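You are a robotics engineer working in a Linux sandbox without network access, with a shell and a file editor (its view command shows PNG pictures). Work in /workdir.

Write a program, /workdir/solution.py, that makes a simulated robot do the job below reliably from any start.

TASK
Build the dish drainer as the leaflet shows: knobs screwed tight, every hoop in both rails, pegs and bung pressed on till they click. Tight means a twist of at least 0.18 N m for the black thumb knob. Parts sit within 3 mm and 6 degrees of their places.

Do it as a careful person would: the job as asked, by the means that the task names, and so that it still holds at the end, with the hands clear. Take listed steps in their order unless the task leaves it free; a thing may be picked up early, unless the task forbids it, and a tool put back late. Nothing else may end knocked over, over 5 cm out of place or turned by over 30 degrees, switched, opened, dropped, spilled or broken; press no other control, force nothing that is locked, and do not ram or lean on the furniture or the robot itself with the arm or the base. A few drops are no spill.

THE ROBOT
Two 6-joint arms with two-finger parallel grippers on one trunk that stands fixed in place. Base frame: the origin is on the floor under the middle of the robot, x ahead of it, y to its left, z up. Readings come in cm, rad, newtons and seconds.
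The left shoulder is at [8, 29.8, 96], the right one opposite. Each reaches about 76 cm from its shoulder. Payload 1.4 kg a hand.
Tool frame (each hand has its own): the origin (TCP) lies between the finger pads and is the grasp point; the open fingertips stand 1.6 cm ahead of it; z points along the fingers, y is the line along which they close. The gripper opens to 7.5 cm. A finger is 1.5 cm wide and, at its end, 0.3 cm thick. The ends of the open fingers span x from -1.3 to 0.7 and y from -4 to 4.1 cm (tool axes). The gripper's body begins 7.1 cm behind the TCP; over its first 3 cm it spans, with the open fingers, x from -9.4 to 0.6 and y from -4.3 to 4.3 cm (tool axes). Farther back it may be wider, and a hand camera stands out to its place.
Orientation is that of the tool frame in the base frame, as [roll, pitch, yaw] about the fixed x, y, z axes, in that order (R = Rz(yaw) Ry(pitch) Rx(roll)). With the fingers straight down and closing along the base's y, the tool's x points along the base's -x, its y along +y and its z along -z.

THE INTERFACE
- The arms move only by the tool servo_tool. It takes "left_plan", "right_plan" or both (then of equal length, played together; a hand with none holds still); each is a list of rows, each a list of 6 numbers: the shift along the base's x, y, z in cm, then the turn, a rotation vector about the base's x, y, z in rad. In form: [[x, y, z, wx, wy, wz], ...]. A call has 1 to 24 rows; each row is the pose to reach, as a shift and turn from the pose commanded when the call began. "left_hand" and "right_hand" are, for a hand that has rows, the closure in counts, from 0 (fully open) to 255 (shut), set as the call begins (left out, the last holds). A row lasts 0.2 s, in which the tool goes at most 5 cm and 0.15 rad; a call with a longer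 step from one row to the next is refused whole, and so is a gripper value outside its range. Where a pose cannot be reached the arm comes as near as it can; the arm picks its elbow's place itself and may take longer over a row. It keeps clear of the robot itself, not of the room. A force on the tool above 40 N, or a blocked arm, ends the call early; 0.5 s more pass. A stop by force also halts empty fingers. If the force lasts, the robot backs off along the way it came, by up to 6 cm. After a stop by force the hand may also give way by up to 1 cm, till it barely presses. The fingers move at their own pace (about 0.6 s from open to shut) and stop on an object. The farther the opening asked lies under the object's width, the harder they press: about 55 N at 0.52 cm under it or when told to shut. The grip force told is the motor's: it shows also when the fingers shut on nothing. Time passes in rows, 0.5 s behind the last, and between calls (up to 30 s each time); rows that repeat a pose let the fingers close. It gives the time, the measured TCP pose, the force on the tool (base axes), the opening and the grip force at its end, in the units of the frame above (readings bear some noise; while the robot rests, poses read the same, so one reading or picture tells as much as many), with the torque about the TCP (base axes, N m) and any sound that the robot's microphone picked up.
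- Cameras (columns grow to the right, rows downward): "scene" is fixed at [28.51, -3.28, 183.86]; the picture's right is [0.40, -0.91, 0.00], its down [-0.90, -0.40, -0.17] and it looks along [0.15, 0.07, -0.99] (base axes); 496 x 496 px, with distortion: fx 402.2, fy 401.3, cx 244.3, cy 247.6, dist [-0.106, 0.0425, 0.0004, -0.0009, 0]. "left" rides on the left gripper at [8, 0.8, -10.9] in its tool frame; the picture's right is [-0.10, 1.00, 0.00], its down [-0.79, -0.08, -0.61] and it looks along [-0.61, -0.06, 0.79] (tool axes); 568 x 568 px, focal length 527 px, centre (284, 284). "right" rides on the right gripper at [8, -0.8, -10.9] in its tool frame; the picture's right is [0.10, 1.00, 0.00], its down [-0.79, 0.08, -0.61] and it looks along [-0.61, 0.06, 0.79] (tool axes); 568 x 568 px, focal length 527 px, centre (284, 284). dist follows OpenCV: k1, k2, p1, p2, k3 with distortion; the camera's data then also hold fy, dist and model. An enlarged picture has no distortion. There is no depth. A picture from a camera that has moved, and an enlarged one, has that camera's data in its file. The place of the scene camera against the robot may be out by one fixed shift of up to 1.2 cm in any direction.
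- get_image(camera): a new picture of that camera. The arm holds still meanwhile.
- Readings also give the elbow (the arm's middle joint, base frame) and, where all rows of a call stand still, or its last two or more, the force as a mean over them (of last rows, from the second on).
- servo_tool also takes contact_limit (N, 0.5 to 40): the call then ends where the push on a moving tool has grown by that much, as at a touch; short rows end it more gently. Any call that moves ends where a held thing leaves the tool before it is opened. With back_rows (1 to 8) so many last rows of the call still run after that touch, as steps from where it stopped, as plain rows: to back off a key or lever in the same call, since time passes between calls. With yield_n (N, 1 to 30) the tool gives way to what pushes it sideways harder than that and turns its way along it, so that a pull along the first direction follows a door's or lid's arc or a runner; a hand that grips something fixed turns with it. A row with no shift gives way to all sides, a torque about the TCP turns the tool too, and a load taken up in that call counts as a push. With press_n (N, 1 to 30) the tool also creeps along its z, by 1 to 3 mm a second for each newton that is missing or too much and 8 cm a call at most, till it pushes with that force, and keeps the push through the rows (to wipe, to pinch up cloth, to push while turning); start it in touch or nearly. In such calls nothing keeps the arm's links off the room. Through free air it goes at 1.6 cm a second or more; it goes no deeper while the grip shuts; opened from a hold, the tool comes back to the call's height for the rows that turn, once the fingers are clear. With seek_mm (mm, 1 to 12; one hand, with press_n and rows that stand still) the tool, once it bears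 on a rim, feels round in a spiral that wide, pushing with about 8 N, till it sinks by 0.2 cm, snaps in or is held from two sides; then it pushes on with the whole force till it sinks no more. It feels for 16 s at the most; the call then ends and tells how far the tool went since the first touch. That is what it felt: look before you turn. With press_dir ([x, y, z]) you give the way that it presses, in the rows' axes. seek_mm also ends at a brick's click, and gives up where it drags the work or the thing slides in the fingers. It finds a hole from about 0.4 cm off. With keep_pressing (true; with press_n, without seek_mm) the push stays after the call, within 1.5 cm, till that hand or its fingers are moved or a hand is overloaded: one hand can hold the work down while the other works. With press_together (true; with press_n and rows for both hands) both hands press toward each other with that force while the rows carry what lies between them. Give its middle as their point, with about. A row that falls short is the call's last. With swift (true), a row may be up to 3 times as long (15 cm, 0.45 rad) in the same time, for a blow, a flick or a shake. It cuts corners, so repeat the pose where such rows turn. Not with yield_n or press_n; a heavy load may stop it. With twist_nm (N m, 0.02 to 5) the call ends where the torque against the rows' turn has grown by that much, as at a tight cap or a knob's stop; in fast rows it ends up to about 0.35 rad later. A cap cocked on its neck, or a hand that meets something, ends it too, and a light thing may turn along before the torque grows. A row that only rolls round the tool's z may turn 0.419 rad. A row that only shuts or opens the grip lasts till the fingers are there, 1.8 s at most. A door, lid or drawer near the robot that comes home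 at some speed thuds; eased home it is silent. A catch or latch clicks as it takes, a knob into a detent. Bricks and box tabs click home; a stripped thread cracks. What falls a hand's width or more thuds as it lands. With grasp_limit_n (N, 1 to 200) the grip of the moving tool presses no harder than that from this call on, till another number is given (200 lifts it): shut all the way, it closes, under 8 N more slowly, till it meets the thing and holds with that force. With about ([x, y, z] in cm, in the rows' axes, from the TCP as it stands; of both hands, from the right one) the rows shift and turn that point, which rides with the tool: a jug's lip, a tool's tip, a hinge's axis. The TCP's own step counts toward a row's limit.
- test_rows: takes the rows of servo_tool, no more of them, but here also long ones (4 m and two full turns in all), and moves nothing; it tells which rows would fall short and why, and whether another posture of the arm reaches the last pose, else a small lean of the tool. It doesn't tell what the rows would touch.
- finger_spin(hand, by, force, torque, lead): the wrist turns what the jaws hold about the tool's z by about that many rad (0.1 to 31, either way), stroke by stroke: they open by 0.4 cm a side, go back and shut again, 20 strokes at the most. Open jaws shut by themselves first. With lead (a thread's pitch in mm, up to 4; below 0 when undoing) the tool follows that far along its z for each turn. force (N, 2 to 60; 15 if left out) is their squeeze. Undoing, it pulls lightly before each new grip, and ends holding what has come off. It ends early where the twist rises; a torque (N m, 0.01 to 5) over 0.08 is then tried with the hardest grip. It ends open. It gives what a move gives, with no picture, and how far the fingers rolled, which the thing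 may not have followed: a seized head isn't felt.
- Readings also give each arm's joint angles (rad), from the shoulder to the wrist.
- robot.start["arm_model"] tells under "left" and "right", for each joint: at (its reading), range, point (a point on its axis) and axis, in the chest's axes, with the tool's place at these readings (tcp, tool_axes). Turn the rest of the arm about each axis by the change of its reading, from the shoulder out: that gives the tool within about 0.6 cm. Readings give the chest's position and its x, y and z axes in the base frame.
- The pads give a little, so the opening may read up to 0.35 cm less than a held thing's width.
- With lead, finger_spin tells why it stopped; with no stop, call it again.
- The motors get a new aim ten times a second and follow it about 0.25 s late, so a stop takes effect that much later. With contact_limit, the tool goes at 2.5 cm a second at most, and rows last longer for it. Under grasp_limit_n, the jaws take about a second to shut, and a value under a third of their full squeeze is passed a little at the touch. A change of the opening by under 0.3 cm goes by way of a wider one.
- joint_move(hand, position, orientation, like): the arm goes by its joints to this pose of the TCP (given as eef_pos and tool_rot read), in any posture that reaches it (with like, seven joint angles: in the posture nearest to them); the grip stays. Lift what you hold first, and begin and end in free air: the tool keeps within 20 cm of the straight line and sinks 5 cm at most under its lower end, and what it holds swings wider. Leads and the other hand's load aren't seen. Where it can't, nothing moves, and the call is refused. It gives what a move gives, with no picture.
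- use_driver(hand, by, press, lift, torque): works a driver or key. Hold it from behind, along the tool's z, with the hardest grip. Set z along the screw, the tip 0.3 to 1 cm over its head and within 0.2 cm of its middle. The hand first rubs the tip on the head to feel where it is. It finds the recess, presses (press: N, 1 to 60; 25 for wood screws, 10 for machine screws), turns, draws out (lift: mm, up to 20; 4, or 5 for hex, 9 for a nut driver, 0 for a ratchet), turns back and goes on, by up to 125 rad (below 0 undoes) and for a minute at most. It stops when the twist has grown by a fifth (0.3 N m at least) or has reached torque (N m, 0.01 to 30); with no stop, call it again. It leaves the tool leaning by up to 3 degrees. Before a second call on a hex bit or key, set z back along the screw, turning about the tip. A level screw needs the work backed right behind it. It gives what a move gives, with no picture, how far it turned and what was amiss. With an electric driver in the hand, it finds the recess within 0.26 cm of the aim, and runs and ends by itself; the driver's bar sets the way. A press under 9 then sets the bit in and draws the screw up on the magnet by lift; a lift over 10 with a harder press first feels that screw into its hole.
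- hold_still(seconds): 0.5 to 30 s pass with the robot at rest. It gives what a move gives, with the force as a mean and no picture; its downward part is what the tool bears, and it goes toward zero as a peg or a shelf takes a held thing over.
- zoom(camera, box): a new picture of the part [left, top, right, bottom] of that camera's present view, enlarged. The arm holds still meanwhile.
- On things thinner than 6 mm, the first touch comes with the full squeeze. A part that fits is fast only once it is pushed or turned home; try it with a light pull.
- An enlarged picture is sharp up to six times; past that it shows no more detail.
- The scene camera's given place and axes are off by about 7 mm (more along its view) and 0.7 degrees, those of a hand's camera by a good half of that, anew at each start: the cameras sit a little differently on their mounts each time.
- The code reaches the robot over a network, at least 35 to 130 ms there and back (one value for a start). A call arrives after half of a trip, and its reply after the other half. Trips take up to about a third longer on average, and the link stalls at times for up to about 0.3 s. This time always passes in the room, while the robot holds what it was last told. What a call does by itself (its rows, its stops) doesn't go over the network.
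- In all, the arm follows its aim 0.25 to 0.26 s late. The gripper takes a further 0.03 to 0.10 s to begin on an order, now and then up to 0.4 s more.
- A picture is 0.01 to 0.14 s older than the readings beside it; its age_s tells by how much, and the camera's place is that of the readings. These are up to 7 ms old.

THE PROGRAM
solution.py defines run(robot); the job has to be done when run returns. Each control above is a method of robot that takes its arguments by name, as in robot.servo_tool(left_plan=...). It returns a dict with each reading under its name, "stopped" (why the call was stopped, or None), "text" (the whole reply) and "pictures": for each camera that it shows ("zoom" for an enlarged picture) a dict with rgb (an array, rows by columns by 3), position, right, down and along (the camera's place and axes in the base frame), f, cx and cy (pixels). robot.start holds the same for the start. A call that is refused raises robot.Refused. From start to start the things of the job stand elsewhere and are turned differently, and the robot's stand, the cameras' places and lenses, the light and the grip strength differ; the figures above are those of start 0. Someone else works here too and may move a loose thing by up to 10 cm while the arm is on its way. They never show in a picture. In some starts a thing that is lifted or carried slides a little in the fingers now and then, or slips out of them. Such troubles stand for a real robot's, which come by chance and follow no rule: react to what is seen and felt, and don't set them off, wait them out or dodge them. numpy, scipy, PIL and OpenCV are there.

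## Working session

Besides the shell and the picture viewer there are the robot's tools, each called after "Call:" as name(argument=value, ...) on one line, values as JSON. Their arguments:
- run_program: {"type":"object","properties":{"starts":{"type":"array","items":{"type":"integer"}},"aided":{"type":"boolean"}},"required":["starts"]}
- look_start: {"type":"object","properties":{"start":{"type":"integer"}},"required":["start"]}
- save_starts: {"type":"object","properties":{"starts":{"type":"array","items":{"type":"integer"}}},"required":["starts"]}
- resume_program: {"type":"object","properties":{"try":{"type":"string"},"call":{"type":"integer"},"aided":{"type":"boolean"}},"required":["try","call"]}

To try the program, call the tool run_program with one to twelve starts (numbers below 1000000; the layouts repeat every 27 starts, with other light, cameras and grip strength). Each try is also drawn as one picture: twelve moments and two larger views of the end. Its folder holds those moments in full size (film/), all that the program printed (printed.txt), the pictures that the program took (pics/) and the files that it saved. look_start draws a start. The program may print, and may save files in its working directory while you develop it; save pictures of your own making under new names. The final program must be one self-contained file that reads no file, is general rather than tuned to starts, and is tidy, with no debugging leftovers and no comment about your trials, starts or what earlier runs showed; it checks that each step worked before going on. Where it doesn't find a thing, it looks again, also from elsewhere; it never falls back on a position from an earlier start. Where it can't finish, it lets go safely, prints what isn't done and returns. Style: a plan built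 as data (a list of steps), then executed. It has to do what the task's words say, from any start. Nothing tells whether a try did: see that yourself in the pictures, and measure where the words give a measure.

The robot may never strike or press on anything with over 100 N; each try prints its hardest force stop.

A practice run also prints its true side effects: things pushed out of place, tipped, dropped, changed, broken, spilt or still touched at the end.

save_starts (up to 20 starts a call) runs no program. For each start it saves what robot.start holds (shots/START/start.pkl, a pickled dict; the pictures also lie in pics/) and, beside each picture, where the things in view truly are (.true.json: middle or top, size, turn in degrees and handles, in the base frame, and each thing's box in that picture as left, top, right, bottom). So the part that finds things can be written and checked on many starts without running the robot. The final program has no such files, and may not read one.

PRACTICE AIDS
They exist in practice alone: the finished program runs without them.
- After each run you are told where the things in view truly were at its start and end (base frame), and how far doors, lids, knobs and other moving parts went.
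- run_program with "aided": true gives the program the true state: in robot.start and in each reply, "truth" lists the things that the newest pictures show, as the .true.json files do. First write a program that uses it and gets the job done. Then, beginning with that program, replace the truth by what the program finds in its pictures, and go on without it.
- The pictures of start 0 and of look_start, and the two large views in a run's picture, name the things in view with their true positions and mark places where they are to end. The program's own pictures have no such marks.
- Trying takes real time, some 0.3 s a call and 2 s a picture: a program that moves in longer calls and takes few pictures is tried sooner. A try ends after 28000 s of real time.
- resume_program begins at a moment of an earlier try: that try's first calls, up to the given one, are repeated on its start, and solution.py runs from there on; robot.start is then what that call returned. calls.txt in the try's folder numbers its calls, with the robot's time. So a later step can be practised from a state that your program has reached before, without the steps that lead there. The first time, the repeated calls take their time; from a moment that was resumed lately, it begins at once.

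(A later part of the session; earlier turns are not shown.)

```bash
cd /workdir && cat src/e_bench.py
```

```text
# ---------------------------------------------------------------- the bench

MAT_THICKNESS = 0.7
HIGHEST_TABLE = 77.0
TALLEST = 11.5
TRUNK = {"platform": block((-30, 16.5), (-45, 45), (0, 90)), "shoulders": block((-30, 12.5), (-37, 37), (0, 101))}
BERTH = block((-15, 36), (-12.5, 12.5), (0, 140))
STOCK = {STAND: 1, RAIL: 2, DIVIDER: 1, PEG: 3, BUNG: 1, CUP: 1, KNOB: 4}


class Match(namedtuple("Match", "likeness pose view count support leaning", defaults=(1000, 0.0, False))):
    """Matches in one view are ranked by how many edges speak for them."""

    @property
    def evidence(self):
        return (self.likeness - 0.35 - 0.06 * self.leaning) * self.count

    @property
    def upright(self):
        return self.pose[2, 2] > 0.99

    def __lt__(self, other):
        return self.evidence < other.evidence

    def __gt__(self, other):
        return self.evidence > other.evidence


class Thing:
    """A shape on the table, and the poses of the tool that failed to grip it.

    It is sure once it has been seen from close by.
    """

    def __init__(self, shape, T):
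        self.shape, self.pose, self.origin = shape, T, T
        self.mounted = self.finished = self.leaning = False
        self.sure = shape is HOOP
        self.misses = []

    @property
    def middle(self):
        return apply(self.pose, self.shape.middle)


@lru_cache(maxsize=64)
def whole_hand(opening):
    return Shape(hand_shape(opening).solids + [WRIST, CAMERA])


def arm_bodies(arm, tool):
    return whole_hand(OPEN).bodies(tool, 2.0) + [(LINK, T, 1.0) for T in arm.frames(tool)[1:3]]


class Bench:
    """What is known of the table, and how the arms get about over it."""

    def __init__(self, robot):
        self.link = Link(robot)
        self.arms = [Arm(self.link, side) for side in ("left", "right")]
        self.at_work = None
        self.things, self.refuted = [], []
        self.furniture = dict(TRUNK)
        self.lots = np.random.default_rng(0)
        self.table = HIGHEST_TABLE
        self.mat = self.mat_yaw = self.area = self.base = self.stand = None
        self.scene_error = np.eye(4)
        self.scene_balance = np.ones(3)
        self.whole_scene = None
        self.leaflet_found = False

    def gap(self, shape, T, ignore=(), enough=3.0):
        """The least room between a shape and what is on and round the table."""
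        skin = apply(T, shape.skin)
        low, high = skin.min(0) - enough, skin.max(0) + enough
        least = min([enough] + [solid.distance(skin).min() for solid in self.furniture.values()
                                if not solid.beyond(low, high)])
        for thing in self.things:
            at = thing.pose[:3, 3]
            if least > 0 and thing not in ignore and norm(at - np.clip(at, low, high)) < thing.shape.radius:
                relative = inv(T) @ thing.pose
                least = shape.distance(apply(relative, thing.shape.skin), least)
                if least < 1.0:
                    least = thing.shape.distance(apply(inv(relative), shape.corners), least)
        return least

    def floor_gap(self, shape, T, margin=0.0):
        if self.mat is None:
            return np.inf
        skin = apply(T, shape.skin)
        return (skin - self.on_ground(skin, margin))[:, 2].min()

    def wrist_gap(self, arm, tool):
        """The room round an arm's wrist, and between its end and where the other arm waits."""
        wrist = arm.frames(tool)[3]
        y = sum(other.chain.foot[1] + other.errors[FOOT][1] for other in self.arms if other is not arm)
        points = np.r_[apply(tool, whole_hand(OPEN).corners), apply(wrist, WRIST_MOTORS.corners)]
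        return min(BERTH.distance(points - y * Y).min(), self.gap(WRIST_MOTORS, wrist, [arm.held]),
                   self.floor_gap(WRIST_MOTORS, wrist))

    def arm_gap(self, arm, tool):
        moving = [(whole_hand(round(arm.opening, 1)), tool)]
        if arm.held:
            moving.append((arm.held.shape, tool @ arm.hold))
        gaps = [min(self.gap(*each, [arm.held]), self.floor_gap(*each)) for each in moving]
        return min(self.wrist_gap(arm, tool), *gaps)

    def routes(self, arm, start, goal, detours):
        """Ways between two poses: over ever greater heights or, as detours, drawn by lot."""
        def lifted(tool, height):
            q = arm.angles(raised(tool, max(height - tool[2, 3], 0)))
            limits = arm.chain.limits + [0.06, -0.06]
            return np.clip(np.clip(q, *limits.T), *(limits.T + arm.errors[OFFSETS]))

        for rise in self.lots.uniform(6, 28, 100) if detours else (0, 3, 6, 10, 14, 20, 28):
            height = min(start[2, 3], goal[2, 3]) + rise
            first, last = (lifted(pose(self.lots.normal(0, 3 * detours, 3)) @ end, height) for end in (start, goal))
            middle = [np.where(self.lots.random(6) < 0.5, first, last)] if detours else []
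            if middle and arm.chain.outreach(*middle) < 9:
                continue
            corners, poses = [arm.angles(start), first, *middle, last, arm.angles(goal)], []
            for a, b in zip(corners, corners[1:]):
                count = int((abs(b - a) / [0.07, 0.08, 0.1, 0.1, 0.1, 0.12]).max()) + 1
                poses += [arm.placed(q) for q in np.linspace(a, b, count + 1)[1:]]
            yield poses

    def travel(self, arm, goal, rest=3):
        """Goes to a pose by the lowest way that is clear."""
        def tightness(poses):
            """Less than the usual room will do only next to a tight start or goal."""
            total = 0
            for tool in poses:
                wish = min([2.5] + [gap + 0.3 * norm(change(end, tool) * [1, 1, 1, 8, 8, 8]) for end, gap in ends])
                gap = self.arm_gap(arm, tool) + 0.3
                if gap < min(wish, 0.8):
                    return np.inf
                total += max(wish - gap, 0)
            return total

        ends = [(end, self.arm_gap(arm, end)) for end in (arm.aim, goal)]
        least, best = np.inf, None
        for detours in (False, True):
            for poses in self.routes(arm, arm.aim, goal, detours):
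                if least and (cost := tightness(poses)) < least:
                    least, best = cost, poses
            if best:
                arm.play(best, rest)
                return
        raise Trouble(f"the {arm.side} arm has no clear way")

    def home(self, arm, yaw):
        return pose(arm.chain.foot + arm.errors[FOOT], rot(Z * yaw * DEG)) @ pose((16, 0, 8), downward(0, 20))

    def choose_home(self, arm, most):
        """Lets an arm wait turned to the left, away from the wall, if it hides the table from the fixed camera."""
        eye = np.array(self.link.robot.start["pictures"]["scene"]["position"])
        table = grid(np.array([55, 0, HIGHEST_TABLE]), 15, 30, 3)
        arm.waiting_yaw = min(range(0, most + 1, 20), key=lambda yaw: 0.08 * yaw / most
                              + hidden(eye, table, arm_bodies(arm, self.home(arm, yaw))).mean())

    def park(self, arm):
        home = self.home(arm, arm.waiting_yaw)
        if norm(change(arm.aim, home)) > 0.5:
            self.travel(arm, home, rest=0)

    def scene_view(self, points=None):
        """An enlarged picture from the fixed camera, of some points or of all it sees."""
        size = len(self.link.robot.start["pictures"]["scene"]["rgb"])
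        box = [0, 0, size, size] if points is None else self.whole_scene.box_round(points)
        picture = self.link.picture("scene", box)
        bodies = [body for arm in self.arms for body in arm_bodies(arm, arm.tool)]
        return View(picture, self.scene_error @ camera_of(picture), bodies, self.scene_balance)

    def base_in(self, view):
        """The best fit of the base, anywhere in reach, and the enlarged view that confirms it."""
        def merit(found):
            return found.support * min(found.count, 60)

        places = np.array(list(itertools.product(range(30, 80), range(-35, 35), (70, 75, 80))), float)
        stances = [turn(Z * yaw * DEG) for yaw in range(0, 360, 5)]
        rough = max((fit(BASE, T, [view], (1, 1, 3, 0.7, 0.7, 3))
                     for T in search(BASE, view, stances, places, 0.7, 12)), key=merit).pose
        view = self.scene_view(apply(rough, circle(HALF_LENGTH + 4, 0)))
        return max((fit(BASE, rough @ turn(Z * yaw), [view], (0.6, 0.6, 1.5, 0.5, 0.5, 1))
                    for yaw in (0, np.pi)), key=merit), view

    def find_base(self):
        self.whole_scene = self.scene_view()
        for points in (None, *(circle(30, HIGHEST_TABLE, 52, y) for y in (0, 20, -20))):
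            found, view = self.base_in(self.whole_scene if points is None else self.scene_view(points))
            if found.support > 0.35 and found.count > 60:
                break
        else:
            raise Trouble("the base is not to be seen")
        self.scene_balance = self.scene_balance * view.whitening(apply(found.pose, WHITE_FLOOR))
        level = turn(swing(found.pose[:3, 2], Z), found.pose[:3, 3])
        self.scene_error = level @ self.scene_error
        self.base = Thing(BASE, level @ found.pose)
        self.things = [self.base]
        self.whole_scene = self.scene_view()
        x, _, z = self.base.pose[:3, 3]
        self.furniture["leaflet"] = block((x + 14, 150), (-150, 150), (0, z + 35))

    def viewpoints(self, arm, targets, distance, count, lean=1.0):
        """Clear poses, drawn by lot, from which the hand camera faces one of the targets."""
        found = []
        for _ in range(40 * count):
            axes = downward(*self.lots.uniform((-110, -30, -30), (110, 40, 30)) * lean)
            target = targets[self.lots.integers(len(targets))]
            tool = pose(target - axes @ apply(arm.mount, distance * unit(Z - 0.15 * Y)), axes)
            if arm.room(tool) > 0.15 and self.arm_gap(arm, tool) > 2.5:
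                found.append(tool)
            if len(found) == count:
                break
        return found

    def find_fingers(self, arm, picture):
        """Notes where the camera sits on the hand, from how it sees the fingers; tells whether they were seen."""
        view, hand = View(picture, arm.mount), hand_shape(round(arm.opening, 2))
        guesses = [np.eye(4)] + [
            fit(hand, pose(along * view.camera[:3, 2]), [view], np.full(6, 0.35), frame=pose(view.eye)).pose
            for along in (0, -0.8, 0.8, -1.6, 1.6)]
        found = max((fit(hand, guess, [view], np.full(6, 0.12), frame=pose(view.eye)) for guess in guesses),
                    key=lambda found: found.support - norm(rotvec(found.pose)) / (10 * DEG))
        if found.support > 0.65:
            arm.note(None, inv(found.pose) @ view.camera, found.information, 0.05)
            arm.calibrate()
        return found.support > 0.65

    def calibrate(self, arm):
        """Finds the errors of an arm's readings by looking at the base from many sides."""
        base, used, fingers_seen = self.base.pose, [np.zeros(6)], 0
        arm.sightings = []
        for k in range(20):
            first = len(used) == 1
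            targets = apply(base, [(0, 0, 0)] if first else [(0, y, 0) for y in (-13, -8, 0, 8, 13)])
            options = self.viewpoints(arm, targets, 42 if first else (34, 38, 31)[k % 3], 25, 0.4 if first else 1)
            if not options:
                continue
            tool = max(options, key=lambda T: norm((arm.angles(T) - used) * [2, 1, 1, 1, 2, 1], axis=1).min())
            arm.set_opening((OPEN, 2.5, 5.0, 1.0)[k % 4])
            self.travel(arm, tool)
            picture = self.link.picture(arm.side)
            fingers_seen += self.find_fingers(arm, picture)
            view = arm.view(picture)
            doubt = np.array([1, 1, 1, 2, 2, 2]) * max(1.2 - 0.2 * len(used), 0.3)
            guesses = [base]
            if len(used) < 4:
                places = base[:3, 3] + list(itertools.product(range(-10, 11), range(-10, 11), (-4, -2, 0, 2, 4)))
                stances = [pose(rotation=rot(Z * yaw * DEG) @ base[:3, :3]) for yaw in range(-9, 10, 3)]
                guesses += search(BASE, view, stances, places, 0.7)
            fits = [fit(BASE, T, [view], doubt, frame=pose(view.eye)) for T in guesses]
            fits = [fit(BASE, found.pose, [view], doubt / 2, frame=pose(view.eye)) for found in fits]
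            found = max(fits, key=lambda found: (found.support - 0.2) * found.count)
            if found.support > 0.45:
                arm.note(arm.reading, base @ inv(found.pose) @ view.camera, found.information, 0.06)
                used.append(arm.angles(tool))
                if first:
                    arm.balance = arm.balance * view.whitening(apply(found.pose, WHITE_FLOOR))
                if (arm.calibrate() < 6)[[s[0] is not None for s in arm.sightings]].sum() >= 12 and fingers_seen > 5:
                    break
        else:
            raise Trouble(f"the {arm.side} arm could not be calibrated")
        arm.set_opening(OPEN)

    def load(self, carrier):
        """The base or the hoop stand, followed by all that it carries."""
        if carrier is self.base:
            return [carrier] + [thing for thing in self.things if thing.mounted]
        return [carrier] + [hoop for hoop in self.all_of(HOOP) if abs((inv(carrier.pose) @ hoop.pose)[0, 3]) < 2]

    def shift_load(self, carrier, T):
        """Takes a new pose for a carrier, and moves what it carries along."""
        motion = T @ inv(carrier.pose)
        for thing in self.load(carrier):
            thing.pose = motion @ thing.pose

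    def level(self, carrier):
        T = carrier.pose
        self.shift_load(carrier, pose([*T[:2, 3], self.table + MAT_THICKNESS], rot(Z * math.atan2(T[1, 0], T[0, 0]))))

    def assembly(self, members):
        """Things as one shape with the pose of the first, and the bodies that may hide them."""
        shape = Assembly([(thing.shape, inv(members[0].pose) @ thing.pose) for thing in members])
        return shape, self.bodies(*members)

    def landmarks(self, carrier):
        """The things by which a carrier is known in a picture."""
        return [thing for thing in self.load(carrier)
                if not thing.mounted or thing.shape is RAIL or (thing.finished and thing.shape not in (HOOP, DIVIDER))]

    def refind(self, carrier, view):
        """Looks for the base or the stand anywhere near its last place; tells whether it was there."""
        self.level(carrier)
        shape, bodies = self.assembly(self.landmarks(carrier))
        T = carrier.pose
        stances = [pose(rotation=rot(Z * yaw * DEG) @ T[:3, :3]) for yaw in range(-24, 25, 2)]
        fits = [fit(shape, guess, [view], (0.5, 0.5, 0.15, 0.2, 0.2, 1.5), bodies)
                for guess in [T] + search(shape, view, stances, grid(T[:3, 3], 12, 12, 0.6), 0.5, 8)]
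        found = max(fits, key=lambda found: (found.support - 0.35) * found.count)
        if found.support > 0.45:
            self.shift_load(carrier, found.pose)
            self.level(carrier)
        return found.support > 0.45

    def find_fixture(self, shape, view, places, rotation=np.eye(3), height_doubt=1e-3):
        stances = [pose(rotation=rot(Z * yaw * DEG) @ rotation) for yaw in range(-30, 31, 2)]
        return max((fit(shape, T, [view], (1, 1, height_doubt, 1e-3, 1e-3, 2))
                    for T in search(shape, view, stances, places, 0.8, 30)),
                   key=lambda found: (found.support - 0.3) * found.count)

    def find_mat(self):
        """Takes the table, and the walls round it, from where the mat lies."""
        base = self.base.pose
        found = self.find_fixture(MAT, self.whole_scene, grid(base[:3, 3], 20, 25, 1.0), base[:3, :3])
        if found.support < 0.4:
            raise Trouble("the mat is not to be seen")
        self.table = base[2, 3] - MAT_THICKNESS
        self.mat, self.mat_yaw = Solid(apply(found.pose, MAT.solids[0].points)), rotvec(found.pose)[2]
        (near, right, _), (far, left, _) = self.mat.points.min(0), self.mat.points.max(0)
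        self.furniture["wall"] = block((-50, 150), (right - 99, right - 17.5), (0, 200))
        self.area = np.array([(near - 4, right - 18), (far + 18, left + 17.5)])

    def find_leaflet(self, view):
        """Until the leaflet is found, it is taken to fill all the room behind the base."""
        behind = np.r_[self.mat.points[:, 0].max() + 9, self.mat.middle[1], self.table]
        if not self.leaflet_found and view.shows(behind):
            found = self.find_fixture(LEAFLET, view, grid(behind, 10, 40, 1.0), height_doubt=0.3)
            if found.support > 0.6 and found.count > 40:
                self.furniture["leaflet"], self.leaflet_found = Solid(apply(found.pose, LEAFLET.solids[0].points)), True

    def inside_mat(self, points):
        return -self.mat.distance(np.c_[points[:, :2], np.full(len(points), self.table - 20)])

    def on_ground(self, points, margin=0.0):
        """The points brought down onto the table, the base or the mat, which is taken wider by a margin."""
        z = self.table + MAT_THICKNESS * (self.inside_mat(points) > -margin)
        in_base = (abs(apply(inv(self.base.pose), points)[:, :2]) < (HALF_WIDTH, HALF_LENGTH)).all(1)
        return np.c_[points[:, :2], np.where(in_base, self.base.pose[2, 3] + FLOOR, z)]

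    def bodies(self, *but, margin=0.15):
        return [(self.furniture["leaflet"], np.eye(4), 0.5)] + [
            body for thing in self.things if thing not in but
            for body in thing.shape.bodies(thing.pose, -0.15 if thing is self.base else margin)]

    def in_sight(self, view, points, bodies):
        return view.shows(points) & ~hidden(view.eye, points, view.hidden_by + bodies)

    def match(self, part, guess, view, bodies, slack, lean=0.02):
        """Fits a part to a view; the likeness, from 0 to 1, counts outline and colour.

        Shifting or turning may move the part's sides by slack, and tilting by lean.
        """
        if self.in_sight(view, apply(guess, part.inner), bodies).mean() < 0.2:
            return Match(0.0, guess, view)
        turns = np.array([lean, lean, slack]) / np.sqrt(guess[:3, :3] ** 2 @ part.leverage ** 2) / DEG
        found = fit(part, guess, [view], (slack, slack, min(slack, 0.3), *turns), bodies,
                    pose(apply(guess, part.middle)))
        if part.turns == ROUND:
            unspun = rot(swing(guess[:3, 2], found.pose[:3, 2])) @ guess[:3, :3]
            found = found._replace(pose=pose(found.pose[:3, 3], unspun))
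        seen = self.in_sight(view, apply(found.pose, part.inner), bodies).mean()
        swatch = apply(found.pose, part.swatch)
        swatch = swatch[self.in_sight(view, swatch, bodies)]
        coloured = view.has_colour(part.colour, swatch).sum() / max(len(swatch), 1)
        likeness = min(found.support, 1.3 * found.lengthwise)
        likeness *= min(coloured / 0.85, 1) * min(seen / 0.45, 0.8 + 0.2 * seen)
        usual = guess[2, :3] @ part.rests[0][2, :3] > 0.8
        return Match(likeness * (1.0 if usual else 0.95), found.pose, view, found.count, found.support)

    def spot(self, part, view, places, bodies, keep=4, lean=0.02):
        """The best matches for a part at rest on one of the places."""
        places = self.on_ground(places)
        places = places[((places[:, :2] > self.area[0]) & (places[:, :2] < self.area[1])).all(1)]
        middles = [places + apply(rest, part.swatch.mean(0)) for rest in part.rests]
        places = places[np.any([view.has_colour(part.colour, middle) for middle in middles], axis=0)]
        places = places[self.in_sight(view, places + apply(part.rests[0], part.middle), bodies)]
        if not len(places) or part is HOOP:
            return []
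        slack = 0.3 + part.radius / 80
        guesses = [guess for k, rest in enumerate(part.rests)
                   for guess in search(part, view, part.stances(rest, 2 * slack), places, slack, 2 if k else keep)]
        return [self.match(part, guess, view, bodies, slack, lean) for guess in guesses]

    def all_of(self, part):
        return [thing for thing in self.things if thing.shape is part]

    def missing(self):
        return [part for part, count in STOCK.items() if len(self.all_of(part)) < count]

    def vacant(self, part, T, but=None):
        """Whether a part could be there without passing through a known thing, or being one."""
        if any(thing is not but and not thing.sure and norm(thing.middle - apply(T, part.middle)) < 3.5
               for thing in self.all_of(part)):
            return False
        inner = apply(T, part.inner)
        inside = [solid.distance(apply(inv(at), inner)) < 0 for solid, at, _ in self.bodies(but)]
        within = [solid.distance(apply(inv(T) @ thing.pose, thing.shape.skin)).min()
                  for thing in self.things if thing is not but for solid in part.solids]
        return np.any(inside, axis=0).mean() < 0.15 and min(within) > -0.9

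    def agreement(self, part, matches):
        """How well two views from different places, and no earlier close look, speak for a part."""
        best = max(matches)
        second = max((m.likeness for m in matches if norm(m.view.eye - best.view.eye) > 8), default=0)
        middle = apply(best.pose, part.middle)
        doubts = sum(thing.shape is part and norm(thing.middle - middle) < 1.5 for thing in self.refuted)
        return min(best.likeness, second + 0.1) - 0.1 * doubts

    def bears_hoops(self, stand):
        """Whether a match for the hoop stand shows hoops in it, as the grain of the table does not."""
        bodies = self.bodies() + STAND.bodies(stand.pose, 0.1)
        hoops = [self.match(HOOP, stand.pose @ slot, stand.view, bodies, 0.3, 0.3) for slot in STAND_SLOTS]
        return sum(hoop.likeness > 0.42 for hoop in hoops) >= 3

    def take_stock(self, views, leads):
        """Adds the missing things that views from two places agree on.

        Rails have to wait for the hoop stand, whose sides look like them.
        """
        places = grid(np.r_[self.area.mean(0), self.table], *np.ptp(self.area, axis=0) / 2, 0.5)
        for part in STOCK:
            if part not in self.missing():
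                continue
            bodies, bar = self.bodies(), max(0.74 - 0.012 * len(views), 0.72 * part.usual_likeness, 0.45)
            for matches in leads[part]:
                matches.append(self.match(part, max(matches).pose, views[-1], bodies, 0.4, 0.2))
            for new in self.spot(part, views[-1], places, bodies, 3 + 2 * STOCK[part], 0.2):
                if new.likeness > 0.4 and self.vacant(part, new.pose):
                    earlier = [self.match(part, new.pose, view, bodies, 0.4, 0.2) for view in views[:-1]]
                    leads[part].append([new] + earlier)
            if part is RAIL and not self.stand:
                continue
            for matches in sorted(leads[part], key=lambda lead: -self.agreement(part, lead)):
                T = max(matches, key=lambda m: m.likeness - norm(m.view.eye - m.pose[:3, 3]) / 300).pose
                if self.agreement(part, matches) < bar or part not in self.missing() or not self.vacant(part, T):
                    continue
                if part is not STAND:
                    self.things.append(Thing(part, T))
                elif any(map(self.bears_hoops, sorted(matches)[-4:])):
                    self.stand = Thing(STAND, T)
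                    self.things += [self.stand] + [Thing(HOOP, T @ slot) for slot in STAND_SLOTS]

    def sweep(self):
        """Views of the table, first from the fixed camera, then by hand wherever least was seen."""
        cells = grid(np.r_[self.area.mean(0), self.table + 2], *np.ptp(self.area, axis=0) / 2, 3.0)
        cells = cells[self.furniture["leaflet"].distance(cells) > 0]
        weights = 1 / (1 + (np.maximum(-self.inside_mat(cells), 0) / 6) ** 2)
        tiles = list(grid(np.r_[self.mat.middle[:2] + [4, 0], self.table], 14, 42, 28))
        for thing in self.refuted[-1:]:
            weights += 3 * (norm(cells - thing.middle, axis=1) < 14)
            tiles.insert(0, thing.middle)
        for middle in tiles:
            yield self.scene_view(middle + circle(24, 3))
        while True:
            options = []
            for arm in self.arms:
                targets = self.lots.choice(cells, 40, p=weights / weights.sum())
                for tool in self.viewpoints(arm, targets, self.lots.uniform(32, 44), 12):
                    blank = arm.foresight(tool)
                    shown = blank.shows(cells, 30) & self.in_sight(blank, cells, self.bodies())
                    options.append((shown * np.minimum(48 / norm(cells - blank.eye, axis=1), 1) ** 3, arm, tool))
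            shown, arm, tool = max(options, key=lambda option: option[0] @ weights)
            weights = weights * (1 - 0.8 * shown)
            self.call_on(arm)
            self.travel(arm, tool)
            yield arm.look()

    def survey(self):
        """Looks round until nothing is missing, or until what was found deserves a closer look first."""
        self.call_on(None)
        views, leads, known = [], {part: [] for part in STOCK}, len(self.things)
        for view in itertools.islice(self.sweep(), 30):
            views.append(view)
            self.find_leaflet(view)
            self.take_stock(views, leads)
            view.cues.clear()
            if not self.missing() or len(views) >= 16 and len(self.things) > known:
                return
        raise Trouble(f"a {self.missing()[0].name} is not to be found")

    @contextlib.contextmanager
    def keeping_high(self):
        """Keeps the hands above anything that may stand on the table."""
        self.furniture["unseen"] = block((18, 150), (-150, 150), (0, self.table + TALLEST))
        try:
            yield
        finally:
            del self.furniture["unseen"]

    def call_on(self, arm):
        """Gets every other arm out of the way, first the one that has been at work."""
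        for other in sorted(self.arms, key=lambda other: other is not self.at_work):
            if other is not arm:
                self.park(other)
        self.at_work = arm
```

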